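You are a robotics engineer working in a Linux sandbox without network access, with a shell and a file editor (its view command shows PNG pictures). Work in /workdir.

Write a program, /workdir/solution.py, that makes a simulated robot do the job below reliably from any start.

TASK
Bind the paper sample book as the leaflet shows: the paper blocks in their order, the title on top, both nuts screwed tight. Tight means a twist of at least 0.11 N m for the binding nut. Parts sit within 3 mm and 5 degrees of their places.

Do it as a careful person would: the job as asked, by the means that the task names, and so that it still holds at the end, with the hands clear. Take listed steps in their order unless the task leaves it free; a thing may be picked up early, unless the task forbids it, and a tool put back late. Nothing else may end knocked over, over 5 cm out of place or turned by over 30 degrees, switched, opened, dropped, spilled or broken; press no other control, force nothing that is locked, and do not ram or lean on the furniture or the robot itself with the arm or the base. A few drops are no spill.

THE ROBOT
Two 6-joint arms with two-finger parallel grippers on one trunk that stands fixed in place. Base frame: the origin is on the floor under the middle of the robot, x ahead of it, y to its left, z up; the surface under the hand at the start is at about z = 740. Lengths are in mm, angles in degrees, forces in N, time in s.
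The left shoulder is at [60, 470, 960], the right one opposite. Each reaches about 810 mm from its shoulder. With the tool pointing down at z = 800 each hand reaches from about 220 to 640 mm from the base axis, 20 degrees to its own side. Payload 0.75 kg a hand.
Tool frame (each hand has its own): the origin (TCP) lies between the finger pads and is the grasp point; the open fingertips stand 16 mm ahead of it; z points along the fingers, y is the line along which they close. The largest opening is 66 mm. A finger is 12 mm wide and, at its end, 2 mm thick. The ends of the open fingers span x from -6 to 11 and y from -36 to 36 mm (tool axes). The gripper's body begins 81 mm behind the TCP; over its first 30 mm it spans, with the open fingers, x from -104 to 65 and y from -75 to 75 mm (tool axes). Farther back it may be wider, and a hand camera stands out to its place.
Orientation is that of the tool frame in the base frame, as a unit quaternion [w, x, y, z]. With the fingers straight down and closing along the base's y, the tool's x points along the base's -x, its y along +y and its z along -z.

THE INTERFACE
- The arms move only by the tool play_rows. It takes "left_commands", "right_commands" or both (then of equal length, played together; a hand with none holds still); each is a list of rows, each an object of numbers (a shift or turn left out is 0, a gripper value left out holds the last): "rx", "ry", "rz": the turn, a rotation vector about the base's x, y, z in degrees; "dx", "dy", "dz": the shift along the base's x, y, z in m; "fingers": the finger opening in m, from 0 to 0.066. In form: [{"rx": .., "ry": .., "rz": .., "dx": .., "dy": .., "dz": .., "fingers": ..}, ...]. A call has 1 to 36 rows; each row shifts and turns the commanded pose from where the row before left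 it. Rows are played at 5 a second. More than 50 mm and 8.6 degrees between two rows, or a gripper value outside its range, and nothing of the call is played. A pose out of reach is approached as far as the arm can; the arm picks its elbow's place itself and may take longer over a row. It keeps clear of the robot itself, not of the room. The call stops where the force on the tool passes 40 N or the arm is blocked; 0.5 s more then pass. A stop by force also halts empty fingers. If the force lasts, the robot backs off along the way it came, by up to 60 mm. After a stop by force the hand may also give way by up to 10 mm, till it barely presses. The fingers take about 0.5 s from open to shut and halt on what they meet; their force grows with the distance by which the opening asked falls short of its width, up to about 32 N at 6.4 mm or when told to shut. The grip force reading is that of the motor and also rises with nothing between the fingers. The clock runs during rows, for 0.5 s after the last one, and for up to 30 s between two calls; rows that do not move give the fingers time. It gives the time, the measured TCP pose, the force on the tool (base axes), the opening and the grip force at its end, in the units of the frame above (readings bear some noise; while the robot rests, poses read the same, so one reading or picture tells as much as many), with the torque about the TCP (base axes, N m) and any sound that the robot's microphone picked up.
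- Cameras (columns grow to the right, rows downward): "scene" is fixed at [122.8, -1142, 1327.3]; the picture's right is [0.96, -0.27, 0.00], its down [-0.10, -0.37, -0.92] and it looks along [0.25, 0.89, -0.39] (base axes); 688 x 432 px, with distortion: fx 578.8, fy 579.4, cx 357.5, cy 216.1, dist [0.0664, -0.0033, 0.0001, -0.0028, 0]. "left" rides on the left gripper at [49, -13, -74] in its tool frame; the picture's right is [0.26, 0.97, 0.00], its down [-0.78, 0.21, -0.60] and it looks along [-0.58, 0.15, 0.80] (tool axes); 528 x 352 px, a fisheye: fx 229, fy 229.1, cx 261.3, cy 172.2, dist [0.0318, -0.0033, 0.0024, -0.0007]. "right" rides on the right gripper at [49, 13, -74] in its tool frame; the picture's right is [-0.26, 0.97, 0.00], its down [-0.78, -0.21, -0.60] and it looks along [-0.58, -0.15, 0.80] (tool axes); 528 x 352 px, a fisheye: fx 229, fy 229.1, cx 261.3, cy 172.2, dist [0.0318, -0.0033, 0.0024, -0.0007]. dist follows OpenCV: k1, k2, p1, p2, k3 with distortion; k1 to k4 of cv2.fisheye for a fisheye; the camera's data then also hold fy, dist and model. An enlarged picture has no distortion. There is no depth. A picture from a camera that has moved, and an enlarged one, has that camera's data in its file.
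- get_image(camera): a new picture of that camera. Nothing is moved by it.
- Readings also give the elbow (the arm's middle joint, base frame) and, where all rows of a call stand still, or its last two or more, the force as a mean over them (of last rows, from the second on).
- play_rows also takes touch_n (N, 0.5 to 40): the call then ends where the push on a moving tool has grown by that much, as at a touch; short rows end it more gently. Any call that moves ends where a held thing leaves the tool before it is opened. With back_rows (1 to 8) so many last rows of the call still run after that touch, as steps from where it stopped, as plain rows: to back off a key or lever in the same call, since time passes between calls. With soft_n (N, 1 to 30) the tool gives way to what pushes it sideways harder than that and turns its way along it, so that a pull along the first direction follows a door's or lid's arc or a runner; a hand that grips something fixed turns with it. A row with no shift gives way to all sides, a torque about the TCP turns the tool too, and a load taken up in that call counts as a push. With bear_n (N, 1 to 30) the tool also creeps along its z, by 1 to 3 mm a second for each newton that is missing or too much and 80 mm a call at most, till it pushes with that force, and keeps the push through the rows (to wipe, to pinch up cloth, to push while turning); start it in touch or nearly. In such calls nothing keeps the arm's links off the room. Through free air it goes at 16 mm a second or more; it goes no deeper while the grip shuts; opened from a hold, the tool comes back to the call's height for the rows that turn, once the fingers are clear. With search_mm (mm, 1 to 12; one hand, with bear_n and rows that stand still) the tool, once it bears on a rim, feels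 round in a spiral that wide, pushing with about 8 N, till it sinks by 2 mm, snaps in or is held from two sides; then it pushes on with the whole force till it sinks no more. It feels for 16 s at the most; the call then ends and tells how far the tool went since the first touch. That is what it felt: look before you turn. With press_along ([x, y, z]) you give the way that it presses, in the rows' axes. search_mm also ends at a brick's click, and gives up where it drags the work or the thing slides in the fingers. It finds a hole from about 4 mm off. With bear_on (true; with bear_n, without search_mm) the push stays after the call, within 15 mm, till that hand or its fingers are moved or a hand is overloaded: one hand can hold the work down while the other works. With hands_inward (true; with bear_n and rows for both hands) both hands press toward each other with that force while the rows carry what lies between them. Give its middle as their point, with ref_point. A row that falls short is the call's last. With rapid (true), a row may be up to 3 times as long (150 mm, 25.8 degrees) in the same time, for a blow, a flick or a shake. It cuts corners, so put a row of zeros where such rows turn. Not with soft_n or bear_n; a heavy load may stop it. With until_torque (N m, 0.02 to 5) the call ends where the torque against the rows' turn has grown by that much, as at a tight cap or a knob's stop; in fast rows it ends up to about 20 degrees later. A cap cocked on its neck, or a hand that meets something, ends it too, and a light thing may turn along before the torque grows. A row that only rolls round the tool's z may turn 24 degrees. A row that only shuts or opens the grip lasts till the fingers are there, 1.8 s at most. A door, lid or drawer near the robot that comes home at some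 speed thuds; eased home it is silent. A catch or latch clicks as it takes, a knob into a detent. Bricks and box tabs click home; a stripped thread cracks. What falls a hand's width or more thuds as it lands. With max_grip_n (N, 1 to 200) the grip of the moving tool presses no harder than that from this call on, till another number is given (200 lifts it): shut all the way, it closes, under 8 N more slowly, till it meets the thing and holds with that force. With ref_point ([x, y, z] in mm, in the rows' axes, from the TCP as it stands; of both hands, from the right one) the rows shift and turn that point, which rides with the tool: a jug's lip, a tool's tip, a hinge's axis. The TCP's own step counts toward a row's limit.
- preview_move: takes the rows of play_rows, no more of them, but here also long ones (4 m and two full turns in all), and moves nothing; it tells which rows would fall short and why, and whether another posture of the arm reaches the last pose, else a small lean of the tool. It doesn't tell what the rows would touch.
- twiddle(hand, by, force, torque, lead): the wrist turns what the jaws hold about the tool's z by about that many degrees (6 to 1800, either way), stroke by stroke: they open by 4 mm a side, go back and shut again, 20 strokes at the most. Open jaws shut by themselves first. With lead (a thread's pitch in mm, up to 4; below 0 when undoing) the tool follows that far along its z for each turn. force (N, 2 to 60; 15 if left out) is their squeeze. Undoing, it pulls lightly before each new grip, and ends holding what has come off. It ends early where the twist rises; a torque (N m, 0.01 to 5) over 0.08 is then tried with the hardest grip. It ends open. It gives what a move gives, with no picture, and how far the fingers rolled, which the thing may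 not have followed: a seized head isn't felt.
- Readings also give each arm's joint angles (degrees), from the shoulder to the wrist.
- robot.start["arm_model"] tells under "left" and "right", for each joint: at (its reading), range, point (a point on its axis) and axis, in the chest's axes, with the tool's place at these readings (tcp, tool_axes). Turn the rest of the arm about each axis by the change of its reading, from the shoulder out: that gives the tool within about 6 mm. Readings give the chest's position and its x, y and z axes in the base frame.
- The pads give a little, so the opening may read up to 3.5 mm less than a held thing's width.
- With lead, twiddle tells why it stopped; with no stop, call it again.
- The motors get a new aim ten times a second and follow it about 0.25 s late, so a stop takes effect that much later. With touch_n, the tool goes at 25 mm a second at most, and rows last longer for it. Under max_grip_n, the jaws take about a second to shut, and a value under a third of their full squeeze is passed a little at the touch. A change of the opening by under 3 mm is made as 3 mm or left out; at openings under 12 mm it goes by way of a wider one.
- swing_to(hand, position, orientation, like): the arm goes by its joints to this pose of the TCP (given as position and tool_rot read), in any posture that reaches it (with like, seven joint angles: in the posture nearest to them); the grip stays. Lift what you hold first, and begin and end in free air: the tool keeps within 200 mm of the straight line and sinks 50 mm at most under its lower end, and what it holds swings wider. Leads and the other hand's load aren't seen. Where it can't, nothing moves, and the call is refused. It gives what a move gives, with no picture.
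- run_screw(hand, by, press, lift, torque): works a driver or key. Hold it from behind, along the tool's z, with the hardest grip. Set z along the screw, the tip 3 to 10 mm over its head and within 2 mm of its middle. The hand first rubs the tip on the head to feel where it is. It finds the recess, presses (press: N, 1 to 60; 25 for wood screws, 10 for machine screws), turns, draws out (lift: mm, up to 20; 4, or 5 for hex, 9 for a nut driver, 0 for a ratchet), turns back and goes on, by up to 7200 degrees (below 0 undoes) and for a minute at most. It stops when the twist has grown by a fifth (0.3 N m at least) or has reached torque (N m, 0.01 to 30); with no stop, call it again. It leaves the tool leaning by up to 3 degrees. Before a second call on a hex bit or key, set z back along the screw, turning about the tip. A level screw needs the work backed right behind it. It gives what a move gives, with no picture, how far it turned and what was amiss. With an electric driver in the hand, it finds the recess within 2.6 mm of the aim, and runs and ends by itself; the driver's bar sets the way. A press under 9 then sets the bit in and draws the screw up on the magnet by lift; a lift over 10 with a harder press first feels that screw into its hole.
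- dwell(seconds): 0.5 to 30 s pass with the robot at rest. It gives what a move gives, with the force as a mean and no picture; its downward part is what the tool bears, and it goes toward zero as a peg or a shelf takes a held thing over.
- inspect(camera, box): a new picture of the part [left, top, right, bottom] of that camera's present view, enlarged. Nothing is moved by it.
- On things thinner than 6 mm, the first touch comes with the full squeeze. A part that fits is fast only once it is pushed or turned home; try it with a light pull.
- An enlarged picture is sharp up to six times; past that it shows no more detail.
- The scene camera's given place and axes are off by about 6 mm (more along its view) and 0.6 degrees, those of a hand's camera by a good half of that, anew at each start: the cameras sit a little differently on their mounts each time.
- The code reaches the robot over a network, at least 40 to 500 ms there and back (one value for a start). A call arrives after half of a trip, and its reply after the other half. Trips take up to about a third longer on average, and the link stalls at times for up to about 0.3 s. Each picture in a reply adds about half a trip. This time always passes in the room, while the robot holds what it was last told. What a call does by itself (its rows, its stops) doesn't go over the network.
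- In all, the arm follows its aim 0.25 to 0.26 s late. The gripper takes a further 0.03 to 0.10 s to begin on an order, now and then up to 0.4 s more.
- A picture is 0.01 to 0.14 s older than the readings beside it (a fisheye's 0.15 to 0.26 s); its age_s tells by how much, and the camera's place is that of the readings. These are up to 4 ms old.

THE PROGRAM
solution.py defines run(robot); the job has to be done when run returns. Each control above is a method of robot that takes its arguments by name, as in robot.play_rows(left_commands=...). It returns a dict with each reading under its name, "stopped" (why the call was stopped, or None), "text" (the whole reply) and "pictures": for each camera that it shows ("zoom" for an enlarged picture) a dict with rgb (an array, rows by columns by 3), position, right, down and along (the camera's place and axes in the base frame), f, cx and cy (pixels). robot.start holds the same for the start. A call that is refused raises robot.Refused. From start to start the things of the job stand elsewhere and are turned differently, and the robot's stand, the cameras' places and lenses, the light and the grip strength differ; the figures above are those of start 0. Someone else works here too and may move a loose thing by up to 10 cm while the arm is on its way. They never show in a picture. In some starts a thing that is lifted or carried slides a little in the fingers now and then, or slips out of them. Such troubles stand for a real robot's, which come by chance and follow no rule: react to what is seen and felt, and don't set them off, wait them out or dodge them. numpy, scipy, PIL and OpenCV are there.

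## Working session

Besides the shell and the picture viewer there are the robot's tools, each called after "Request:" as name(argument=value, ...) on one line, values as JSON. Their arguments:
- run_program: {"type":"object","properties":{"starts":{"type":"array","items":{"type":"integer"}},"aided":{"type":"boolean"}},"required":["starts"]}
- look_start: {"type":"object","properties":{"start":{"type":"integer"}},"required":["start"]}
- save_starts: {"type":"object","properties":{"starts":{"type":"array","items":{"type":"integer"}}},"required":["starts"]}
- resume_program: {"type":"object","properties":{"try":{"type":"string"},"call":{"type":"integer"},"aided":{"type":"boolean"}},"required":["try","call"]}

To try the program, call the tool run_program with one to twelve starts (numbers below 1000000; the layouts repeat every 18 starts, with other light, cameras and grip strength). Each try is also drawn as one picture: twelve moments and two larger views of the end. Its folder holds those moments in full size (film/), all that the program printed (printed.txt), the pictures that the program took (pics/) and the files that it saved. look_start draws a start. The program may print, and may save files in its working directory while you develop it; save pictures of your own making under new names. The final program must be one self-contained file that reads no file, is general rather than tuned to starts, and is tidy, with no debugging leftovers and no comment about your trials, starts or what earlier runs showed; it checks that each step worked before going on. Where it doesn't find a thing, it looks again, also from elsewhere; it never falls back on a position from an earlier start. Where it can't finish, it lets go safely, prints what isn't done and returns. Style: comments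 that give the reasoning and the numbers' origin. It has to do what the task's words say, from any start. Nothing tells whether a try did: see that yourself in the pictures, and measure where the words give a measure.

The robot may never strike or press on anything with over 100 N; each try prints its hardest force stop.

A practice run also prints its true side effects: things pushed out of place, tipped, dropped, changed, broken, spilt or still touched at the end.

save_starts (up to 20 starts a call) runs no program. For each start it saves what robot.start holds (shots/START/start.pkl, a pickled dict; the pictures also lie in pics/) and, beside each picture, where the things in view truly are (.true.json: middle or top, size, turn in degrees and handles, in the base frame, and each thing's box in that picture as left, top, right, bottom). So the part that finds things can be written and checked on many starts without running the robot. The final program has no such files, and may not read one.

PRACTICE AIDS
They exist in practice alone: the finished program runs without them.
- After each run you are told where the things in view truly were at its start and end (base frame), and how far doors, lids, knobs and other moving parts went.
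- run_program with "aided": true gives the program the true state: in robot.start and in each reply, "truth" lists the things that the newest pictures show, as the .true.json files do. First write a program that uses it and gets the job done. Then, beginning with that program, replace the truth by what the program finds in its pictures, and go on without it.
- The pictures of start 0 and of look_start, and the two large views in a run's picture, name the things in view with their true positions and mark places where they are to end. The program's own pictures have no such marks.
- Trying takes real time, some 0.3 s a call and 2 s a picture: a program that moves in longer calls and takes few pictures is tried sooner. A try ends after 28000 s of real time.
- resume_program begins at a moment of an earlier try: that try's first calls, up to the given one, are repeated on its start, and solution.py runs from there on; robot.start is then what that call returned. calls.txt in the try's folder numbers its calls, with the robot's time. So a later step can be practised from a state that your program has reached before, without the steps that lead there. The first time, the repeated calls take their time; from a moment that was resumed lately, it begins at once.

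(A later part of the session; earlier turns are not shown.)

```bash
cd /workdir && cat src/d_parts.py src/e_bench.py
```

```text
# ---------------------------------------------------------------- the parts
# A flat part's frame: origin in the middle of its underside, x along it, y toward its holes.
# Sizes are as measured in enlarged pictures.

TABLE, BOARD = 740., 748.
RISER = 756.            # the flat parts start on ribs of the boards, this high
HOLES = np.array([(40., 18.), (-40., 18.)])     # the right arm's and the left arm's
HOLE_RADIUS, POST_RADIUS, POST_TOP = 3.4, 2.9, 56.2
LABEL = np.array([(45, 3), (-45, 3), (-45, -23), (45, -23)])    # the corners of the title's label


class Part:
    """A cover or a block of paper, and where it was last seen."""

    def __init__(self, name, colour, length, width, thickness, floor=RISER):
        self.name, self.colour, self.floor = name, colour, floor
        self.half, self.thickness, self.top = np.array([length, width]) / 2, thickness, thickness
        self.titled = name == 'front cover'     # its white label tells it from the back cover
        self.pose, self.seen_by = None, None
        self.on_book = False                    # if so, it may lie on any colour

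    def corners(self):
        return np.array([(x * self.half[0], y * self.half[1], z) for x, y, z in product((-1, 1), (-1, 1), (0, self.top))])

    def border(self, eye):
        """Where its colour ends: at the lower edge of a side that faces the eye, else at the upper."""
        edges = []
        for axis, sign in product((0, 1), (-1, 1)):
            rise = self.thickness if eye[axis] * sign > self.half[axis] else 0
            a, b = np.r_[self.half - 2, self.top - rise], np.r_[2 - self.half, self.top - rise]
            a[axis] = b[axis] = sign * self.half[axis]
            edges.append(line(a, b, 36 if axis else 18, rise))
        return np.vstack(edges)

    def outline(self, eye):
        return np.vstack([self.border(eye)] + [circle((*hole, self.top), HOLE_RADIUS, 20) for hole in HOLES])

    def matches(self, blob):
        """Whether a patch of its colour may be this part, or some of it."""
        if self.colour == 'white' and blob.contrast < 1.15:     # the table, too, is grey in some lights
            return False
        if self.colour == 'purple' and (blob.white > .1) != self.titled:
            return False
        return blob.area > (4000 if blob.whole else 900) and blob.length < 190 and blob.width < 125

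    def mask(self, view):
        return view.colours == COLOUR[self.colour]

    def spot(self, view):
        """The patches that may be this part, the likeliest first."""
        pixels, corner = view.plan(self.floor + self.top)
        mask, colours, brightness = (view.sample(image, pixels, cv2.INTER_NEAREST) for image in
                                     (self.mask(view).astype(np.uint8), view.colours, view.rgb[..., 1]))
        mask = cv2.morphologyEx(mask, cv2.MORPH_OPEN, np.ones((4, 4)))
        blobs = [Blob(contour, colours, brightness, corner)
                 for contour in cv2.findContours(mask, cv2.RETR_EXTERNAL, cv2.CHAIN_APPROX_SIMPLE)[0]
                 if cv2.contourArea(contour) > 60]
        blobs = [blob for blob in blobs if (self.on_book or blob.grounded > .55) and self.matches(blob)]
        return sorted(blobs, key=lambda blob: -blob.area * (self.on_book + blob.grounded))

    def measure(self, view, blob, level):
        """The Fit of the part to its patch, or None. `level`: how many degrees it may lean, or seem to."""
        top = np.r_[blob.centre, self.floor + self.top]
        places = [top]
        if blob.whole:      # the patch's length tells its distance, should it not lie where it did
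            places.append(view.eye + (top - view.eye) * 2 * self.half[0] / blob.length)
        for roll, (x, y, z) in product((0, -16, 16) if level > 8 else (0,), places):
            fits = [Fit(view, lying(x, y, z - self.top, blob.yaw + flip) @ turn(x=roll), self.outline,
                        (8, 8, 8, level, level, 5), 5) for flip in (0, 180)]
            best = max(fits, key=lambda fit: fit.matched.sum())
            if best.share > .85 and best.visible.mean() > .6:
                return best


def flank_points(eye, centre, radius):
    """Where the lines of sight graze an upright cylinder."""
    away = np.array(eye[:2]) - centre
    bearing, spread = np.arctan2(away[1], away[0]), np.arccos(min(1, radius / np.linalg.norm(away)))
    return [centre + radius * np.array([np.cos(a), np.sin(a)]) for a in (bearing - spread, bearing + spread)]


def post_outline(eye, hole, foot):
    """A post from height `foot` up: its flanks as far as the chamfer, and the flat disc at its tip."""
    flanks = [line((*p, foot + 2), (*p, POST_TOP - 2), 14) for p in flank_points(eye, hole, POST_RADIUS)]
    return np.vstack(flanks + [circle((*hole, POST_TOP), 2, 16)])


class Book(Part):
    """The back cover with its posts, known by the topmost of the layers threaded on them."""

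    def __init__(self):
        super().__init__('book', 'purple', 127, 60, 3, TABLE)
        self.layers = 0
        self.nuts = [False, False]      # whether each post has its nut on

    def add(self, part):
        self.layers += 1
        self.top += part.thickness
        self.colour, self.titled, self.half, self.thickness = part.colour, part.titled, part.half, part.thickness

    def corners(self):
        return np.vstack([super().corners(), np.c_[HOLES, [POST_TOP] * 2]])

    def tips(self, eye, foot=POST_TOP - 13):
        """The bare posts from that height up."""
        return np.vstack([np.zeros((0, 7))] + [post_outline(eye, hole, max(foot, self.top))
                                               for hole, taken in zip(HOLES, self.nuts) if not taken])

    def outline(self, eye):
        label = [line((*a, self.top), (*b, self.top), 16) for a, b in zip(LABEL, np.roll(LABEL, 1, 0)) if self.titled]
        return np.vstack([self.border(eye), self.tips(eye, 0), *label])


class Nut(Part):
    """A knurled nut, alike at both ends. Its frame: origin in its middle, z along the bore."""

    # Radius and height of its rims, from the mouth of the bore round to the other face.
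    RIMS = np.array([(4.1, 5), (9.05, 5), (9.8, 4.2), (9.8, -4.2), (9.05, -5), (4.1, -5)])

    def __init__(self):
        super().__init__('nut', 'yellow', 20, 20, 5, BOARD)

    def corners(self):
        return np.vstack([circle((0, 0, z), 10.5, 8)[:, :3] for z in (-5, 5)])

    @classmethod
    def outline(cls, eye):
        """The face toward the eye, and the silhouette: where a band that shows meets one that doesn't."""
        rims = cls.RIMS * (1, np.sign(eye[2]))
        rings = [circle((0, 0, z), radius, 36) for radius, z in rims]
        shows = [((eye - ring[:, :3]) * np.c_[ring[:, :2] / a[0] * (a[1] - b[1]), np.full(36, b[0] - a[0])]).sum(1) > 0
                 for ring, a, b in zip(rings, rims, rims[1:])]
        edges = [rings[k][shows[k - 1] != shows[k]] for k in range(1, 5)]
        if abs(eye[2]) > .25 * np.linalg.norm(eye):
            edges[:1] = rings[:2]
        if np.linalg.norm(eye[:2]) > .3 * np.linalg.norm(eye):
            flanks = flank_points(eye, (0, 0), 9.8)
            edges += [line((*p, -4), (*p, 4), 5) for p in flanks]
        return np.vstack(edges)

    def mask(self, view):
        """Brass, and the glare where it mirrors a lamp."""
        glare = (view.rgb[..., :2].min(2) > 240) & (view.clear > 0)
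        return ndimage.binary_fill_holes(super().mask(view) | glare)

    def matches(self, blob):
        return 120 < blob.area < 750 and blob.length < 36

    def measure(self, view, blob, level=None):
        """It may lie flat, lean on a board's edge or stand on its rim: the clearest match counts."""
        middle = np.r_[blob.centre, self.floor + self.top]
        sight = (view.eye - middle) / (view.eye - middle)[2]
        # Its side mirrors the ground, so the patch may be just its face, on a post too.
        guesses = [(shift(*middle + lift * sight - (0, 0, min(lift, 5))), 2) for lift in (0, 5, 10)]
        guesses += [] if self.pose is None else [(self.pose, 2 if tilt_of(self.pose) < 1 else 15)]
        if level is None:
            guesses += [(lying(*middle, yaw) @ turn(y=tilt), 15)
                        for tilt, yaw in (*product((40,), range(0, 360, 45)), *product((85,), range(0, 180, 20)))]
        fits = [Fit(view, guess, self.outline, (5, 5, 5, lean, lean, .1), 3) for guess, lean in guesses]
        best = max(fits, key=lambda fit: fit.share + fit.clarity)
        if best.share + best.clarity < 1.68 or best.visible.mean() < .6:     # true matches give over 1.75, false under 1.55
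            return None
        if tilt_of(best.pose) < 18:        # nothing here props it up so little
            best.pose = shift(*best.pose[:3, 3])
        elif best.pose[2, 2] < 0:
            best.pose = best.pose @ DOWN
        return best


class Blob:
    """A patch of one colour in a plan: its enclosing rectangle and what lies in and round it."""

    def __init__(self, contour, plan, brightness, corner):
        centre, sides, angle = cv2.minAreaRect(contour)
        self.centre, self.length, self.width = corner + centre, max(sides), min(sides)
        self.yaw = angle if sides[0] >= sides[1] else angle + 90
        x, y, w, h = cv2.boundingRect(contour)
        near, bright = (np.pad(image, 14)[y:y + h + 28, x:x + w + 28] for image in (plan, brightness))
        outside = np.ones_like(near)
        cv2.fillConvexPoly(outside, cv2.convexHull(contour) - (x - 14, y - 14), 0)
        distance = cv2.distanceTransform(outside, cv2.DIST_L2, 3)
        self.area = int((outside == 0).sum())
        self.white = (near[outside == 0] == COLOUR['white']).mean()
        self.whole = (near[distance < 3] == 0).mean() < .01
        around = (distance > 4) & (distance < 14) & (near > 0)
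        # Real things lie on wood or table; the leaflet's drawings are surrounded by white.
        ground = [COLOUR[c] for c in ('wood', 'table', 'shaded table')]
        self.grounded = np.isin(near[around], ground).sum() / max(1, around.sum())
        self.contrast = bright[outside == 0].mean() * around.sum() / max(1, bright[around].sum())


# ---------------------------------------------------------------- finding things

TRAVEL = 835.       # fingertips this high clear the posts, with a part in the hand too
SURVEY = 275.       # a camera this high over a thing keeps the hand clear of the leaflet
STATIONS = [(400, 300), (530, 300), (400, 60), (280, 300), (620, 330), (530, 60), (280, 60), (450, 500)]


class Bench:
    """Both arms and what they know of the table."""

    def __init__(self, robot):
        self.robot = robot
        self.arms = [Arm(robot, side) for side in ('left', 'right')]
        self.arms[0].other, self.arms[1].other = self.arms[::-1]
        self.busy, self.undone = None, []
        self.book = Book()
        # In the order of the leaflet's steps.
        self.layers = [Part(colour + ' block', colour, 124.8, 57.8, 8)
                       for colour in ('blue', 'green', 'yellow', 'pink', 'white')]
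        self.layers.append(Part('front cover', 'purple', 127, 60, 3))
        self.surveys = []
        for arm in self.arms:
            self.note(arm, arm.preview())

    def note(self, arm, view):
        view.q = arm.q
        self.surveys.append((arm, view))
        return view

    def nearest_arm(self, point):
        return min(self.arms, key=lambda arm: np.linalg.norm(arm.shoulder[:2] - point[:2]))

    def park(self, arm):
        self.travel(arm, lying(280, 400 * arm.sign, 950, 180) @ DOWN)

    def go(self, arm, goal, height=TRAVEL):
        """Takes this arm to the goal, once the other one is out of its way."""
        if self.busy not in (None, arm):
            self.park(self.busy)
        self.busy = arm
        return self.travel(arm, goal, height)

    def travel(self, arm, goal, height=TRAVEL):
        """Up, across and down: the fingertips cross at this height at least."""
        here = arm.tool()
        stops = [goal]
        if np.linalg.norm(goal[:2, 3] - here[:2, 3]) > 10 or abs(difference(goal, here)[3:]).max() > 10:
            rises = [height - carry(T, (0, 0, TIP_Z))[2] for T in (here, goal)]
            stops = [self.leaned(arm, shift(z=rise) @ T) for T, rise in zip((here, goal), rises) if rise > 3] + stops
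        for stop in stops:
            stopped = arm.move(stop)
            if stopped:
                return stopped
            if not arm.anchored and carry(stop, (0, 0, TIP_Z))[2] > height - 5:
                arm.anchor()

    @staticmethod
    def leaned(arm, T, pivot=None, most=45):
        """The pose, leaned toward the shoulder about the pivot as far as it takes to reach it."""
        pivot = T[:3, 3] if pivot is None else pivot
        x, y = (pivot - arm.shoulder)[:2] / np.linalg.norm((pivot - arm.shoulder)[:2])
        for angle in range(0, most + 1, 1):
            goal = shift(*pivot) @ turn(y * angle, -x * angle) @ shift(*-pivot) @ T
            if arm.stretch(goal) < REACH - 3:
                break
        return goal

    def overlook(self, arm, point, distance, yaw=None, slant=.18):
        """The pose from which the camera sees the point from that far, in the part of the picture
        that the fingers leave free: `slant` is the tangent of its angle with the tool's z."""
        if yaw is None:
            yaw = np.degrees(np.arctan2(*(arm.shoulder - point)[1::-1]))
        aim = arm.mount[:3, 3] + distance * np.array([-slant, 0, 1])
        return self.leaned(arm, lying(*point, yaw) @ DOWN @ shift(*-aim), np.array(point, float))

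    def survey(self, arm, x, y):
        goal = self.overlook(arm, np.array([x, y, RISER]), SURVEY)
        if arm.can_reach(goal):
            self.go(arm, goal)
            return self.note(arm, arm.look())

    def search(self, thing, recognise, since=0):
        """Looks over the table till `recognise(view)` gives a result; it also gives the places that
        deserve a closer look. Pictures from number `since` on are tried first."""
        views, leads, followed = [view for arm, view in self.surveys[since:]], [], []
        if thing.pose is not None:
            leads.append(thing.pose[:2, 3])
        stations = [np.array([x, y * arm.sign]) for arm in sorted(self.arms, key=lambda a: a is not self.busy)
                    for x, y in STATIONS]
        while views or leads or stations:
            if views:
                result, places = recognise(views.pop())
                if result is not None:
                    return result
                leads += [p for p in places if p[0] > 150 and np.linalg.norm(p - self.nearest_arm(p).shoulder[:2]) < 780]
                continue
            place = leads.pop(0) if leads else stations.pop(0)
            if all(np.linalg.norm(place - done) > 30 for done in followed):
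                followed.append(place)
                view = self.survey(self.nearest_arm(place), *place)
                views += [view] if view else []
        raise Trouble(f'the {thing.name} is nowhere to be seen')

    def find(self, part, since=0, level=4):
        def recognise(view):
            blobs = part.spot(view)[:2]
            fits = [part.measure(view, blob, level) for blob in blobs]
            fits = [fit for fit in fits if fit and fit.share > .88 and fit.visible.mean() > .8]
            return fits[0].pose if fits else None, [blob.centre for blob in blobs]
        part.pose = self.search(part, recognise, since)

    def sight(self, arm, part, level=None, margin=15):
        """Measures the part in an enlarged picture from where the hand is. None if it isn't there."""
        view = arm.look(carry(part.pose, part.corners() * (*1 + margin / part.half, 1)))
        for blob in part.spot(view)[:2]:
            fit = part.measure(view, blob, level)
            if fit:
                part.pose, part.seen_by = fit.pose, arm
                return fit

    def calibrate(self, arm):
        """The readings are degrees off the true angles; the parts near this arm serve as its target."""
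        parts = sorted(self.layers, key=lambda part: np.linalg.norm(part.pose[:3, 3] - arm.shoulder))[:3]
        parts.sort(key=lambda part: part.pose[0, 3])
        # Three rolls of the hand, and the same parts from places well apart.
        visits = [(parts[0], 190, 180), (parts[2], 190, 180), (parts[2], 245, -90), (parts[0], 245, -90), (parts[1], 245, 90)]
        sightings = []
        for target, distance, yaw in visits:
            self.go(arm, self.overlook(arm, target.pose[:3, 3], distance, yaw * arm.sign))
            if arm.mount_covariance is None:
                arm.calibrate_mount()
            for part in parts:
                if part is target or arm.preview().shows(carry(part.pose, part.corners() * (.8, .8, 1))).mean() > .7:
                    fit = self.sight(arm, part, 5)
                    sightings += [(part, fit)] if fit else []
        if len(sightings) < 5 or arm.mount_covariance is None:
            raise Trouble(f'the {arm.side} camera cannot be calibrated')
        arm.calibrate(sightings)

    def hover(self, arm):
        self.go(arm, self.overlook(arm, carry(self.book.pose, (0, 0, 20)), 220))

    def reconcile(self):
        """No arm can tell by itself how far its first joint is off, so their places differ by up to
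        30 mm. The true angles are those at which both see the back cover in the same place."""
        book, seen = self.book, {}

        def misses(angles):
            one, other = (arm.swung(angle) @ seen[arm] for arm, angle in zip(self.arms, angles))
            return np.r_[difference(one, other)[[0, 1, 5]] / (2, 2, .8), angles / 2.5]      # each in its usual errors
        for arm in self.arms[::-1] * 3:
            self.hover(arm)
            if self.sight(arm, book, 1, 40):
                seen[arm] = book.pose
            else:
                seen.clear()
                self.find(book, len(self.surveys), 1)
            angles = least_squares(misses, np.zeros(2)).x if len(seen) == 2 else None
            if angles is not None:
                print('  reconcile', angles, misses(angles))
            if angles is not None and abs(misses(angles)).max() < 3:      # else someone has moved it between the looks
                for each, angle in zip(self.arms, angles):
                    each.offset[0] += angle
                    for part in self.layers + [book]:
                        part.pose = each.swung(angle * (part.seen_by is each)) @ part.pose
                break
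        for arm, view in self.surveys:
            view.camera = arm.tool(view.q) @ arm.mount
```

```bash
cd /workdir && cat src/f_bind.py src/h_run.py; cat build.py
```

```text
# ---------------------------------------------------------------- the layers

BOOK_YAW = -90.     # as the layers lie, holes away from the robot
EASY_STRETCH = 545.  # beyond this the arm is so straight that its height wavers by millimetres


def pinch(lean=0.):
    """The tool's pose about the middle of the fingertips' edge, its wrist leaned toward -x."""
    return turn(y=-lean) @ DOWN @ shift(-PAD_X, 0, -TIP_Z)


def inward(arm):
    """The turn from a part's frame, as it lies on the book, to one whose x points away from this arm."""
    return turn(z=90 - 90 * arm.sign)


def both_tips(fit):
    return fit.share > .85 and min(fit.matched[fit.outline[:, 0] * side > 0].sum() for side in (-1, 1)) >= 8


class Binder(Bench):
    """Threads the layers onto the posts."""

    def choose_site(self):
        """The free place on the table that both arms reach best. It lies between the loose parts,
        for there the table is sure to go on."""
        corners = np.vstack([carry(part.pose, part.corners())[:, :2] for part in self.layers])
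        self.survey(self.busy, corners[:, 0].min() - 10, corners[:, 1].mean() / 2)
        cells = np.stack(np.meshgrid(np.arange(150., 700, 5), np.arange(-300., 300, 5), TABLE), -1)[:, :, 0]
        bare = [COLOUR[name] for name in ('table', 'shaded table', 'white', 'room')]
        free = np.any([np.isin(view.sample(view.colours, view.pixels(cells), cv2.INTER_NEAREST), bare)
                       for arm, view in self.surveys], 0)
        free |= (abs(carry(inv(self.book.pose), cells)[..., :2]) < self.book.half + 25).all(2)
        free = ndimage.binary_closing(free, np.ones((2, 2)))
        hull = cv2.convexHull(corners.astype(np.float32))
        room = ndimage.binary_erosion(free, np.ones((33, 19)))      # the book, and some 18 mm all round
        places = [p for p in cells[room] if cv2.pointPolygonTest(hull, p[:2].tolist(), False) > 0]
        if not places:
            raise Trouble('there is no room for the book between the boards')
        best = min(places, key=lambda p: max(np.linalg.norm(p - arm.shoulder) for arm in self.arms))
        self.site = lying(*best, BOOK_YAW)

    def locate(self, thing, arm):
        """Measures the thing from where the hand is; if it has gone, looks for it and returns False."""
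        before, level = thing.pose, 1 if thing is self.book else 12
        if not self.sight(arm, thing, level):
            self.find(thing, len(self.surveys), level)
            return False
        return (abs(difference(thing.pose, before)) < (20, 20, 8, 5, 5, 10)).all()

    def plan_carry(self):
        """A grip on a post, and the way along which it brings the book nearest to the site."""
        book, start = self.book, self.book.pose
        lift = 0 if book.layers else 30         # with paper on it, it is too heavy for one post, and slides
        holes = [hole for hole, taken in zip(HOLES, book.nuts) if not taken]
        swing = wrap(BOOK_YAW - yaw_of(start))
        for share, lean in product((1, .5, 0), (0, 12, 24, 36)):
            count = int(abs(share * swing) // 30) + 2
            way = [lying(*start[:2, 3] + t * (self.site - start)[:2, 3], start[2, 3] + lift, yaw_of(start) + t * share * swing)
                   for t in np.linspace(0, 1, count)]
            plans = []
            for arm, hole, yaw in product(self.arms, holes, range(0, 360, 30)):
                grip = shift(*hole, max(POST_TOP - 24, book.top + 2 + lean / 12)) @ turn(z=yaw) @ pinch(lean)
                stretch = max(arm.stretch(T @ grip) for T in way)
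                poses = [T @ grip for T in (start, shift(z=65) @ start, *way)]
                if stretch < REACH - 15 and arm.can_reach(*poses):
                    joints = [arm.joints_for(T) for T in poses]
                    if abs(np.diff(joints, axis=0)).max() < 90:
                        plans.append((stretch + abs(np.array(joints)[:, 5]).max() / 2, arm, grip, way))
            if plans:
                return min(plans, key=lambda plan: plan[0])[1:]
        raise Trouble('the back cover is out of reach')

    def place_book(self, tolerance):
        """Brings the back cover to the site (in x, y and yaw), for neither arm reaches far past the middle."""
        book = self.book
        for _ in range(10):
            if (abs(difference(self.site, book.pose)[[0, 1, 5]]) < tolerance).all() or all(book.nuts):
                return
            arm = self.plan_carry()[0]
            self.hover(arm)
            if not self.locate(book, arm):
                continue
            planned, grip, way = self.plan_carry()
            if planned is not arm:
                continue
            self.go(arm, shift(z=45) @ book.pose @ grip)
            arm.fingers(36)
            arm.move(shift(z=20) @ book.pose @ grip, 10)
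            arm.move(book.pose @ grip, 10)
            with suppress(Slipped):
                if arm.close_on(book, 2 * POST_RADIUS):
                    for T in way:
                        arm.move(T @ inv(arm.held), 20)
                    book.pose = lying(*way[-1][:2, 3], book.pose[2, 3], yaw_of(way[-1]))
                    if not book.layers:
                        self.set_down(arm, book.pose)
            self.withdraw(arm, 36, 50)
            self.hover(arm)
            self.locate(book, arm)
        raise Trouble('the back cover cannot be brought within reach of both arms')

    @staticmethod
    def set_down(arm, place, beyond=3):
        """Lowers the load onto its place; the command goes a little farther, to be sure it rests."""
        arm.move(shift(z=10) @ place @ inv(arm.held), 8)
        arm.move(shift(z=-beyond) @ place @ inv(arm.held), 5)
        arm.load.pose = place

    def withdraw(self, arm, opening, height):
        arm.let_go(opening)
        arm.move(self.leaned(arm, shift(z=height) @ arm.tool()), 15)
        if opening < OPEN:
            arm.fingers(OPEN)

    def plan_grip(self, part):
        """The arm, and its pose in the part's frame: across the part's width, the camera toward the
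        other arm. To spare reach the hand leans toward its own side, and if need be toward the robot."""
        sink = max(.5, 6.5 - part.thickness)     # how far the fingertips stand below the part's underside
        over_posts = shift(z=POST_TOP) @ self.book.pose
        choices = [(lean, 0, 0) for lean in (*range(0, 26, 5), -5, -10, -15)]
        choices += [(25, 15, 0), (25, 15, 3), (28, 30, 5), (32, 35, 6), (32, 45, 9), (32, 48, 12)]
        for arm in sorted(self.arms, key=lambda arm: np.linalg.norm(arm.shoulder - part.pose[:3, 3])):
            for lean, along, roll in choices:
                grip = shift(z=-sink) @ turn(x=roll) @ inward(arm) @ shift(x=-along) @ pinch(lean)
                easy = arm.stretch(over_posts @ grip) < EASY_STRETCH or lean >= 25
                if (easy and arm.stretch(part.pose @ grip) < REACH - 8
                        and arm.can_reach(over_posts @ grip, part.pose @ grip, shift(z=45) @ part.pose @ grip)):
                    return arm, grip
        raise Trouble(f'the {part.name} is out of reach')

    @staticmethod
    def take(arm, part, grip):
        """Goes down round the part from just above it and shuts the fingers. Tells whether they hold it."""
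        for height in (28, 14, 0):
            arm.move(shift(z=height) @ part.pose @ grip, 8)
        print('  pick miss', difference(part.pose @ grip, arm.tool()))
        if arm.close_on(part, 2 * part.half[1]):
            arm.held[1, 3] = inv(grip)[1, 3]        # the fingers have pushed it to their middle
            return True

    def pick(self, part):
        for aside in (0, 0, 0, 12, -12, 24, -24):      # a rib or a neighbour may be in a finger's way
            arm, grip = self.plan_grip(part)
            grip = shift(x=aside) @ grip
            self.go(arm, shift(z=45) @ part.pose @ grip)
            if not self.locate(part, arm) or not arm.can_reach(part.pose @ grip):
                continue
            if self.take(arm, part, grip):
                return arm, grip
            self.withdraw(arm, OPEN, 45)
        raise Trouble(f'the {part.name} cannot be picked up')

    @staticmethod
    def measure_load(arm, view):
        """Finds how the part lies in the fingers now. Tells whether it could."""
        part, expected = arm.load, arm.tool() @ arm.held
        for slides in ([(0, 0, 0)], product((0, -10, 10), (0, -7, 7), (0, -12, 12))):
            fit = max((Fit(view, expected @ shift(x, 0, z) @ turn(y=pitch), part.outline, (6, 3, 4, 5, 8, 3), 4)
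                       for x, z, pitch in slides), key=lambda fit: fit.matched.sum())
            if fit.share > .8:
                print('  held change', to_vector(inv(expected) @ fit.pose), 'share %.2f' % fit.share)
                arm.held = inv(arm.tool()) @ fit.pose
                view.hide(fit.pose, part.corners() * 1.03)
                return True
        print('  load not made out', fit.share)

    def viewpoint(self, arm, tried):
        """A new place for the load, in the book's frame, at which it and the fingers hide the tips least."""
        view, load = arm.preview(), arm.tool() @ arm.held
        view.hide(load, arm.load.corners() * 1.03)
        room = np.minimum(cv2.distanceTransform(view.clear, cv2.DIST_L2, 3), 4)     # in pixels; 4 are about 2 mm

        def rating(place):
            T = load @ shift(*-place)       # the book as it would then lie before the camera
            points = self.book.tips(carry(inv(T), view.eye), POST_TOP - 7)[:, :3]
            free = view.sample(room, view.pixels(carry(T, points))[None])[0]
            # The nearer it is to where it is going, the less the arm's errors change on the way.
            return min(free[points[:, 0] * side > 0].mean() for side in (-1, 1)) - np.linalg.norm(place[:2]) / 50
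        places = np.array(list(product(range(-48, 49, 4), range(-34, -13, 2), [POST_TOP + 13])))
        return max((p for p in places if all(np.linalg.norm(p - done) > 5 for done in tried)
                    and arm.stretch(self.book.pose @ shift(*p) @ inv(arm.held)) < REACH + 15), key=rating, default=places[0])

    def aim_at_posts(self, arm):
        """Holds the part beside the posts' tips, so that one picture shows both. Tells whether it did."""
        book, part, tried = self.book, arm.load, []
        for _ in range(4):
            tried.append(self.viewpoint(arm, tried))
            print('  viewpoint', tried[-1][:2])
            self.go(arm, self.leaned(arm, book.pose @ shift(*tried[-1]) @ inv(arm.held), most=10), TABLE + POST_TOP + 12)
            view = arm.look(np.vstack([carry(arm.tool() @ arm.held, part.corners() * 1.1), carry(book.pose, book.corners())]),
                            at_load=True)
            if not self.measure_load(arm, view):
                continue
            for x, y in product((0, -7, 7), repeat=2):      # a try that failed may have pushed the book
                rough = Fit(view, book.pose @ shift(x, y), book.outline, (5, 5, 2, .5, .5, 4), 4)
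                fit = Fit(view, rough.pose, book.tips, (2, 2, 2, .3, .3, 2), 1.5)
                if both_tips(fit):
                    print('  tips', to_vector(inv(book.pose) @ fit.pose), 'share %.2f %.2f vis %.2f' % (rough.share, fit.share, fit.visible.mean()))
                    book.pose = fit.pose
                    return True
            print('  no tips')

    def slide_down(self, arm):
        """Lowers the part along the posts. Returns how far below their tips it has got."""
        depth = arm.lower(self.book.pose @ shift(z=POST_TOP), arm.held, .6, POST_TOP - self.book.top - .5)
        print('  lower %.1f short' % (POST_TOP - self.book.top - depth), ' '.join('%.0f/%.1f' % t[:2] + 'S' * int(t[3]) for t in arm.trace), 'push %.1f' % arm.trace[-1][2])
        return depth

    def thread(self, arm):
        """Threads the part in the hand onto the posts and down to the stack. Tells whether it has."""
        arm.move(self.leaned(arm, shift(z=20) @ arm.tool()), 8)
        for _ in range(8):
            if not self.aim_at_posts(arm):
                break
            arm.move(self.book.pose @ shift(z=POST_TOP + 7) @ inv(arm.held), 10)
            if self.slide_down(arm) > 5:       # more than the fingers and the arm give when it rests on the tips
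                arm.load.pose = arm.tool() @ arm.held
                return True
            arm.move(shift(z=14) @ arm.tool(), 8)

    def view_book(self, arm):
        """Brings the camera over the book, whose length then runs down the picture."""
        self.go(arm, self.overlook(arm, carry(self.book.pose, (0, 0, self.book.top)), 195,
                                   yaw_of(self.book.pose @ inward(arm)), slant=.3))

    def check_book(self, arm):
        """Each arm has its own small errors, so it measures the book for itself."""
        for _ in range(6):
            if self.book.seen_by is arm:
                return
            self.view_book(arm)
            if not self.locate(self.book, arm):
                self.book.seen_by = None
            self.place_book((40, 40, 20))
        raise Trouble('the book cannot be measured')

    def gap_below(self, arm, part):
        """How far above the stack the part is, if both posts go through it; else None."""
        book = self.book
        if np.linalg.norm(part.pose[:2, 3] - book.pose[:2, 3]) > 60:
            return None
        self.view_book(arm)
        view = arm.look(carry(book.pose, book.corners() * (1.25, 1.5, 1)))
        part.on_book = True
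        for part.floor in (TABLE + book.top, TABLE + (book.top + POST_TOP) / 2):
            layer = next(filter(None, (part.measure(view, blob, 12) for blob in part.spot(view)[:2])), None)
            if layer:
                break
        part.on_book, part.floor = False, RISER
        if not layer:
            return None
        part.pose = layer.pose
        T = part.pose @ turn(z=180 * (abs(wrap(yaw_of(part.pose) - yaw_of(book.pose))) > 90))
        x, y, z = carry(T, (*HOLES.mean(0), 0))
        foot = min(POST_TOP - 5, z - book.pose[2, 3] + part.thickness)
        posts = Fit(view, lying(x, y, book.pose[2, 3], yaw_of(T)) @ shift(*-HOLES.mean(0)),
                    lambda eye: book.tips(eye, foot), (1, 1, 3, .3, .3, 1), 2)
        if both_tips(posts):
            book.pose, book.seen_by = posts.pose, arm
        holes = carry(inv(book.pose) @ T, np.c_[HOLES, (0, 0)])
        print('  gaps', holes[:, 2] - book.top, 'off', (holes[:, :2] - HOLES).ravel(), 'shares %.2f %.2f' % (layer.share, posts.share), to_vector(posts.pose), 'tilt %.1f' % tilt_of(T))
        if abs(holes[:, :2] - HOLES).max() < 7 and holes[:, 2].max() < POST_TOP - 2:
            part.pose = T
            return holes[:, 2].max() - book.top

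    def add_layer(self, part):
        book = self.book
        self.check_book(self.plan_grip(part)[0])
        for _ in range(8):
            arm, grip = self.pick(part)
            lost = False
            with suppress(Slipped):
                lost = not self.thread(arm)
                if lost:        # back to where it lay, to have a free view of the book
                    self.go(arm, shift(z=25) @ part.pose @ inv(arm.held))
                    self.set_down(arm, part.pose)
            for _ in range(5):
                self.withdraw(arm, OPEN, max(20, TRAVEL - arm.tool()[2, 3] + TIP_Z))
                gap = self.gap_below(arm, part)
                if gap is None:
                    break
                if gap < 3.5:       # seated ones read within 2 mm, jammed ones over 5
                    return book.add(part)
                self.go(arm, shift(z=45) @ part.pose @ grip)
                with suppress(Slipped):
                    if self.take(arm, part, grip):
                        self.slide_down(arm)
            else:
                break
            if lost:
                book.seen_by = None
                self.check_book(arm)
            self.find(part, len(self.surveys), 12)
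        raise Trouble(f'the {part.name} is not down on the stack')


# ---------------------------------------------------------------- the job

class Job(Fastener):
    def prepare(self):
        for arm in self.arms:
            arm.anchor()
            self.park(arm)
        for part in self.layers + [self.book]:
            self.find(part)
        for arm in self.arms:
            self.calibrate(arm)
        self.reconcile()
        self.choose_site()
        self.choose_shelves()
        self.place_book((15, 15, 10))

    def steps(self):
        return [('laying the back cover ready', self.prepare),
                *[(f'threading the {part.name}', partial(self.add_layer, part)) for part in self.layers],
                ('screwing on the first nut', self.add_nut), ('screwing on the second nut', self.add_nut)]

    def clear_hands(self):
        """Puts back what a hand still holds, lets go and takes both hands away."""
        for arm in sorted(self.arms, key=lambda arm: arm is not self.busy):
            with suppress(Trouble, self.robot.Refused):
                if arm.load:
                    self.travel(arm, shift(z=25) @ arm.load.pose @ inv(arm.held))
                    self.set_down(arm, arm.load.pose)
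            with suppress(Trouble, self.robot.Refused):
                if arm.opening < OPEN - 5 or arm.load:
                    self.withdraw(arm, min(OPEN, arm.opening + 12), 45)
            with suppress(Trouble, self.robot.Refused):
                self.park(arm)


def run(robot):
    job = Job(robot)
    steps = job.steps()
    try:
        while steps:
            steps[0][1]()
            steps.pop(0)
    except (Trouble, robot.Refused) as trouble:
        print(f'Stopped: {trouble}.')
    job.clear_hands()
    undone = job.undone + [name for name, step in steps]
    print(f'Not done: {", ".join(undone)}.' if undone else 'The book is bound, and both nuts are tight.')
import glob,sys
src=''.join(open(f).read() for f in sorted(glob.glob('/workdir/src/[a-z]_*.py')))
open('/workdir/book.py','w').write(src)
```

```bash
cd /workdir && cat src/g_nuts.py
```

```text
# ---------------------------------------------------------------- the nuts

# A nut in the tool frame: by the axis that the hand rolls about (the pads begin just behind it),
# its underside a little ahead of the fingertips.
NUT_HELD = shift(1.3, 0, TIP_Z - 3.7) @ DOWN
NUT_WIDTH, NUT_OPENING = 20., 34.
MOST_LEAN = 30          # beyond this the gripper's body comes down to the height of the boards
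LOW_TRAVEL = TABLE + POST_TOP + 12
STROKE = (45., 165.)    # the last joint's angles between which the hand keeps clear of the other one
TIGHT = .11             # N m
SNUG = .045             # twice the twist of a nut that runs free


def post_of(arm):
    return int(arm.sign > 0)


class Fastener(Binder):
    """Screws the nuts on. Each arm does the post on its own side while the other holds the book."""

    def choose_shelves(self):
        """For each arm a clear place to put a nut down: on its board, between the two nearest parts."""
        self.shelves = {}
        for arm in self.arms:
            places = sorted((part.pose[:2, 3] for part in self.layers), key=lambda p: np.linalg.norm(p - arm.shoulder[:2]))
            self.shelves[arm] = (*np.mean(places[:2], 0), BOARD)

    def find_nut(self, nut, since=0):
        known = len(self.surveys)

        def recognise(view):
            places = [blob.centre for blob in nut.spot(view)]
            if len(self.surveys) > known and view is self.surveys[-1][1]:       # the hand is there now
                for place in places:
                    nut.pose = shift(*place, BOARD + nut.top)
                    if self.sight(self.busy, nut):
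                        return nut.pose, []
            return None, places
        nut.on_book, nut.floor = False, BOARD
        nut.pose = self.search(nut, recognise, since)

    def nut_on_book(self, arm, nut):
        """Looks for the nut on top of the book. Returns its place in the book's frame, or None."""
        book = self.book
        self.view_book(arm)
        view = arm.look(carry(book.pose, book.corners() * (1.15, 1.3, 1)))
        nut.on_book, nut.floor = True, book.pose[2, 3] + book.top
        for fit in filter(None, (nut.measure(view, blob) for blob in nut.spot(view))):
            place = carry(inv(book.pose), fit.pose[:3, 3])
            done = [np.linalg.norm(place[:2] - hole) < 12 for hole in HOLES[book.nuts]]
            print('  on book', place, '%.2f' % fit.share)
            if place[2] > book.top - 5 and not any(done):
                nut.pose = fit.pose
                return place

    @staticmethod
    def nut_grips(arm, nut):
        """The poses at which this arm can take the nut across its rim, as nearly along its bore as may be."""
        flat, grips = tilt_of(nut.pose) < 1, []
        facing = np.degrees(np.arctan2(nut.pose[1, 2], nut.pose[0, 2]))
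        for yaw, lean in product(facing + np.arange(0, 360, 30), range(-MOST_LEAN, MOST_LEAN + 1, 5)):
            grip = lying(*nut.pose[:3, 3], yaw) @ turn(y=-lean) @ inv(NUT_HELD)
            if lean or not flat:    # in the middle of the pads, their lower corner off the ground
                grip = shift(z=flat * 4 * np.sin(np.radians(abs(lean)))) @ grip @ shift(x=NUT_HELD[0, 3] - PAD_X)
            if arm.stretch(grip) < REACH - 8 and arm.can_reach(grip, grip @ shift(z=-40)):
                crosswise = abs(grip[:3, 1] @ nut.pose[:3, 2])      # such a grip has to twist it straight
                grips.append((tilt_of(inv(nut.pose) @ grip) + 200 * crosswise, grip))
        least = min((askew for askew, grip in grips), default=0)
        return sorted((grip for askew, grip in grips if askew < least + 3), key=lambda grip: abs(arm.joints_for(grip)[5]))

    def pick_nut(self, arm, nut, attempt):
        """Each attempt comes at it with the hand turned another way. Tells whether it holds the nut."""
        grips, before = self.nut_grips(arm, nut), nut.pose
        grip = grips[3 * attempt % len(grips)]
        self.go(arm, self.leaned(arm, grip @ shift(z=-40 - 12 * (attempt % 3))))
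        arm.fingers(NUT_OPENING + 4)
        if not self.sight(arm, nut) or tilt_of(inv(before) @ nut.pose) > 15 or not self.nut_grips(arm, nut):
            return False
        print('  nut', nut.pose[:3, 3], nut.pose[:3, 2], 'moved', nut.pose[:3, 3] - before[:3, 3])
        grip = min(self.nut_grips(arm, nut), key=lambda other: abs(difference(other, grip)[3:]).sum())
        for height in (24, 12, 0):
            arm.move(grip @ shift(z=-height), 8)
        print('  nut miss', difference(grip, arm.tool()), 'lean %.0f' % tilt_of(grip))
        if arm.tool()[2, 3] - grip[2, 3] < 4.5 and arm.close_on(nut, NUT_WIDTH):
            arm.move(self.leaned(arm, shift(z=15) @ arm.tool()), 8)
            return True
        self.withdraw(arm, NUT_OPENING + 4, 30)

    def lay_flat(self, arm, place):
        """Puts the nut down there, as nearly flat as the hand can; the rest of the way it tips by itself."""
        held, plans = arm.held, []
        for yaw, lean in product(range(0, 360, 30), range(-MOST_LEAN - 5, MOST_LEAN + 1, 5)):
            T = lying(*place, yaw) @ turn(y=-lean) @ DOWN @ shift(*-held[:3, 3])
            tilt = np.radians(tilt_of(T @ held))
            T = shift(z=5 * np.cos(tilt) + 9.5 * np.sin(tilt)) @ T      # its lowest edge is on the ground
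            if arm.stretch(T) < REACH - 15 and arm.can_reach(T, self.leaned(arm, shift(z=30) @ T)):
                plans.append((np.degrees(tilt) + abs(lean) / 10 + abs(arm.joints_for(T) - arm.q)[5] / 50, T))
        if not plans:
            raise Trouble('there is no place to put the nut down')
        T = min(plans, key=lambda plan: plan[0])[1]
        print('  lay tilt %.0f lean %.0f' % (tilt_of(T @ held), tilt_of(T)))
        self.go(arm, self.leaned(arm, shift(z=30) @ T), LOW_TRAVEL)
        self.set_down(arm, T @ held, 1)
        self.withdraw(arm, NUT_OPENING + 4, 30)

    def aim_nut(self, arm):
        """Holds the nut beside its post, so that one picture shows both. Tells whether it did."""
        book, nut, hole = self.book, arm.load, HOLES[post_of(arm)]
        for back in (18, 24):
            tip = book.pose @ shift(*hole, POST_TOP) @ inward(arm)
            self.go(arm, lying(*tip[:3, 3], yaw_of(tip)) @ shift(-back, 0, 12) @ inv(NUT_HELD), LOW_TRAVEL - 6)
            around = carry(tip, [(x, y, -10) for x, y in product((-25, 25), repeat=2)])
            view = arm.look(np.vstack([carry(arm.tool() @ arm.held, nut.corners()), around]), at_load=True)
            fit = max((Fit(view, arm.tool() @ shift(x, 0, z) @ arm.held, nut.outline, (3, 3, 3, 8, 8, .1), 2.5)
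                       for x, z in product((0, -3, 3), (0, 4))), key=lambda fit: fit.share + fit.clarity)
            print('  held', carry(inv(arm.tool()), fit.pose[:3, 3]), 'tilt %.1f share %.2f %.2f' % (tilt_of(inv(arm.tool()) @ fit.pose), fit.share, fit.clarity))
            if fit.share < .8:
                continue
            arm.held = inv(arm.tool()) @ fit.pose
            view.hide(fit.pose, nut.corners())
            for x, y in product((0, -7, 7), repeat=2):
                rough = Fit(view, book.pose @ shift(x, y), book.outline, (5, 5, 2, .5, .5, 4), 4)
                post = Fit(view, rough.pose @ shift(*hole), lambda eye: post_outline(eye, (0, 0), book.top),
                           (1, 1, .3, .2, .2, .1), 1.2)
                if rough.share > .75 and post.share > .8 and post.visible.mean() > .7:
                    print('  rough', to_vector(inv(book.pose) @ rough.pose), '%.2f' % rough.share, 'post', to_vector(inv(rough.pose @ shift(*hole)) @ post.pose)[:3], '%.2f' % post.share)
                    book.pose = post.pose @ shift(*-hole)
                    return True
            print('  no post')

    def set_nut_on(self, arm):
        """Slips the nut over its post's tip and lets go. Tells whether it has."""
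        for _ in range(6):
            if not self.aim_nut(arm) or tilt_of(inv(arm.held)) > 15:
                return False
            mouth = arm.held @ shift(z=-arm.load.top)
            gate = lying(*carry(self.book.pose, (*HOLES[post_of(arm)], POST_TOP)), yaw_of(arm.tool() @ mouth))
            arm.move(shift(z=7) @ gate @ inv(mouth), 10)
            depth = arm.lower(gate, mouth, .5, 7)
            print('  nut depth %.1f' % depth, ' '.join('%.0f/%.1f' % t[:2] for t in arm.trace), 'push %.1f' % arm.trace[-1][2])
            if depth > 2.8:     # it slides on by 4.6 mm before the thread begins
                arm.relax()
                self.withdraw(arm, NUT_OPENING, 30)
                return True
            arm.move(shift(z=14) @ arm.tool(), 8)

    def bring_nut(self, arm, nut):
        """Gets the nut onto this arm's post. One that it cannot take upright is first laid flat near by."""
        book, post = self.book, post_of(arm)
        for attempt in range(12):
            self.check_book(arm)
            taker = arm if self.nut_grips(arm, nut) else arm.other
            if not self.nut_grips(taker, nut):
                raise Trouble('a nut is out of reach')
            near_book = False
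            try:
                if not self.pick_nut(taker, nut, attempt):
                    near_book = nut.on_book
                elif taker is not arm:      # both arms reach the table just beyond the book
                    self.lay_flat(taker, (*carry(book.pose, (0, 75, 0))[:2], TABLE))
                elif tilt_of(arm.held) > 3:
                    self.lay_flat(arm, self.shelves[arm])
                elif self.set_nut_on(arm):
                    near_book = True
                else:
                    self.lay_flat(arm, self.shelves[arm])
                    book.seen_by = None
            except Slipped as slip:
                print(' ', slip)
                near_book = True
            place = self.nut_on_book(arm, nut) if near_book else None
            if place is None:
                self.find_nut(nut, len(self.surveys))
            elif np.linalg.norm(place[:2] - HOLES[post]) < 7 and tilt_of(nut.pose) < 1:
                book.nuts[post] = True
                return
        raise Trouble('a nut cannot be set on its post')

    def hold_book(self, arm):
        """Grips the book across its width at this arm's end, the hand leaned out of the other's way.
        Unheld, it would turn with the nut from about 0.06 N m on."""
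        book = self.book
        for _ in range(4):
            book.seen_by = None
            self.check_book(arm)
            grip = book.pose @ shift(z=book.top - 11) @ inward(arm) @ shift(x=-46) @ pinch(42)
            self.go(arm, shift(z=45) @ grip)
            for height in (28, 17, 0):
                arm.move(shift(z=height) @ grip, 8)
            print('  hold', difference(grip, arm.tool())[:3])
            if arm.tool()[2, 3] - grip[2, 3] < 5:
                arm.fingers(0)
                if abs(arm.opening - 2 * book.half[1]) < 5:
                    return
            self.withdraw(arm, OPEN, 45)
        raise Trouble('the book cannot be held')

    def reach_round(self, arm, nut, start):
        """Sees to it that the open fingers stand round the nut, their tips just off the cover."""
        for attempt in range(8):
            if not self.sight(arm, nut, 0) and not self.sight(arm, nut, 0, 45):
                raise Trouble('the nut is not to be seen on its post')
            seat = np.r_[nut.pose[:2, 3], min(nut.pose[2, 3], nut.floor + nut.top)]
            miss = carry(inv(arm.tool() @ NUT_HELD), seat)
            print('  round', nut.pose[:3, 3] - (0, 0, nut.floor + nut.top), 'miss', miss)
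            if arm.anchored and (abs(miss) < np.array([2.5, 3, 2.2]) + attempt / 4).all():
                return
            goal = lying(*seat, yaw_of(arm.tool(np.r_[arm.q[:5], start]))) @ inv(NUT_HELD)
            if not arm.anchored:
                arm.move(self.leaned(arm, shift(z=40) @ arm.tool()), 15)
                arm.anchor()
            arm.move(shift(z=max(14, arm.tool()[2, 3] - goal[2, 3] - 8)) @ goal, 10)
            arm.move(shift(z=9) @ goal, 10)
            arm.lower(shift(z=4) @ goal, np.eye(4), .8, 3)
            arm.relax()
        raise Trouble('the fingers cannot be set round the nut')

    @staticmethod
    def stroke(arm, start, end, gently):
        """One turn of the wrist and back; a gentle one goes in four parts, and ends early at a tight
        nut. Returns the twist that it met last, or None if it lost the nut."""
        def twist():
            return arm.reply[arm.side + '_wrist_torque'][2]
        way, opening = np.sign(end - start), 0
        for mark in np.linspace(start, end, 5)[1 if gently else 4:]:
            stopped, twists, opening = arm.roll(mark - 12 * way, opening), [twist()], None
            if gently or twists[0] > SNUG - .01:        # a reading scatters by 0.018 N m, so five are taken
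                for angle in mark - way * np.array([9, 6, 3, 0]):
                    stopped = stopped or arm.roll(angle)
                    twists.append(twist())
            print(' %.3f/%d' % (np.mean(twists), len(twists)), end='')
            if stopped or np.mean(twists) >= TIGHT:
                break
        holds = abs(arm.opening - NUT_WIDTH) < 3
        print(' g%.0f,' % arm.reply[arm.side + '_gripper_force'] if gently else ',', end='')
        arm.fingers(NUT_OPENING) if stopped else arm.roll(start, NUT_OPENING)
        return np.mean(twists) if holds and not stopped else None

    def tighten(self, arm, nut):
        """Screws the nut down. Only the last joint moves, so the nut keeps to its axis by itself.

        The twist grows to about 0.09 N m over the last half turn. Then the nut stops dead and the
        pads slide on it, at 0.12 to 0.19 N m by the strength of the grip. That rolls it out of
        them, so the last strokes are short, and the fingers are set anew for each.
        """
        start, end = STROKE[::-arm.sign]
        yaw = yaw_of(self.book.pose @ inward(arm))
        self.hold_book(arm.other)
        self.travel(arm, lying(*nut.pose[:3, 3], yaw) @ shift(z=28) @ inv(NUT_HELD))
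        arm.roll(start, NUT_OPENING)
        twist, snug, proofs, hard = None, False, 0, 0
        for count in range(60):     # the thread takes some 22 strokes
            if twist is None or twist > SNUG or snug or count % 6 == 0:
                self.reach_round(arm, nut, start)
                seated = nut.pose[2, 3] < nut.floor + nut.top + 2.5
                snug = seated and (snug if twist is None else twist > SNUG)
            twist = self.stroke(arm, start, end, snug)
            met = twist if seated and twist is not None else 0
            # Friction in the wrist can add 0.03 N m to a reading. So a twist just over the mark counts
            # as tight only when it has lasted for more strokes than that last half turn takes.
            proofs += 3 if met >= TIGHT + .03 else 1 if met >= TIGHT else 0
            hard += met > .085
            if met >= TIGHT and proofs >= 7 or hard > 16:
                break
        print('\n  proofs', proofs)
        for each in (arm, arm.other):
            self.withdraw(each, min(OPEN, each.opening + 10), 45)
            self.park(each)
        self.busy, self.book.seen_by = None, None
        if not proofs:      # the other nut can be done all the same
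            self.undone.append(f'tightening the {arm.side} nut to {TIGHT} N m')

    def add_nut(self):
        nut = Nut()
        self.find_nut(nut)
        arm = min((arm for arm in self.arms if not self.book.nuts[post_of(arm)]),
                  key=lambda arm: np.linalg.norm(arm.shoulder - nut.pose[:3, 3]))
        self.check_book(arm)
        if arm.stretch(self.book.pose @ shift(*HOLES[post_of(arm)], POST_TOP + 12) @ inv(NUT_HELD)) > REACH - 10:
            self.place_book((6, 6, 6))
        self.bring_nut(arm, nut)
        self.tighten(arm, nut)
```

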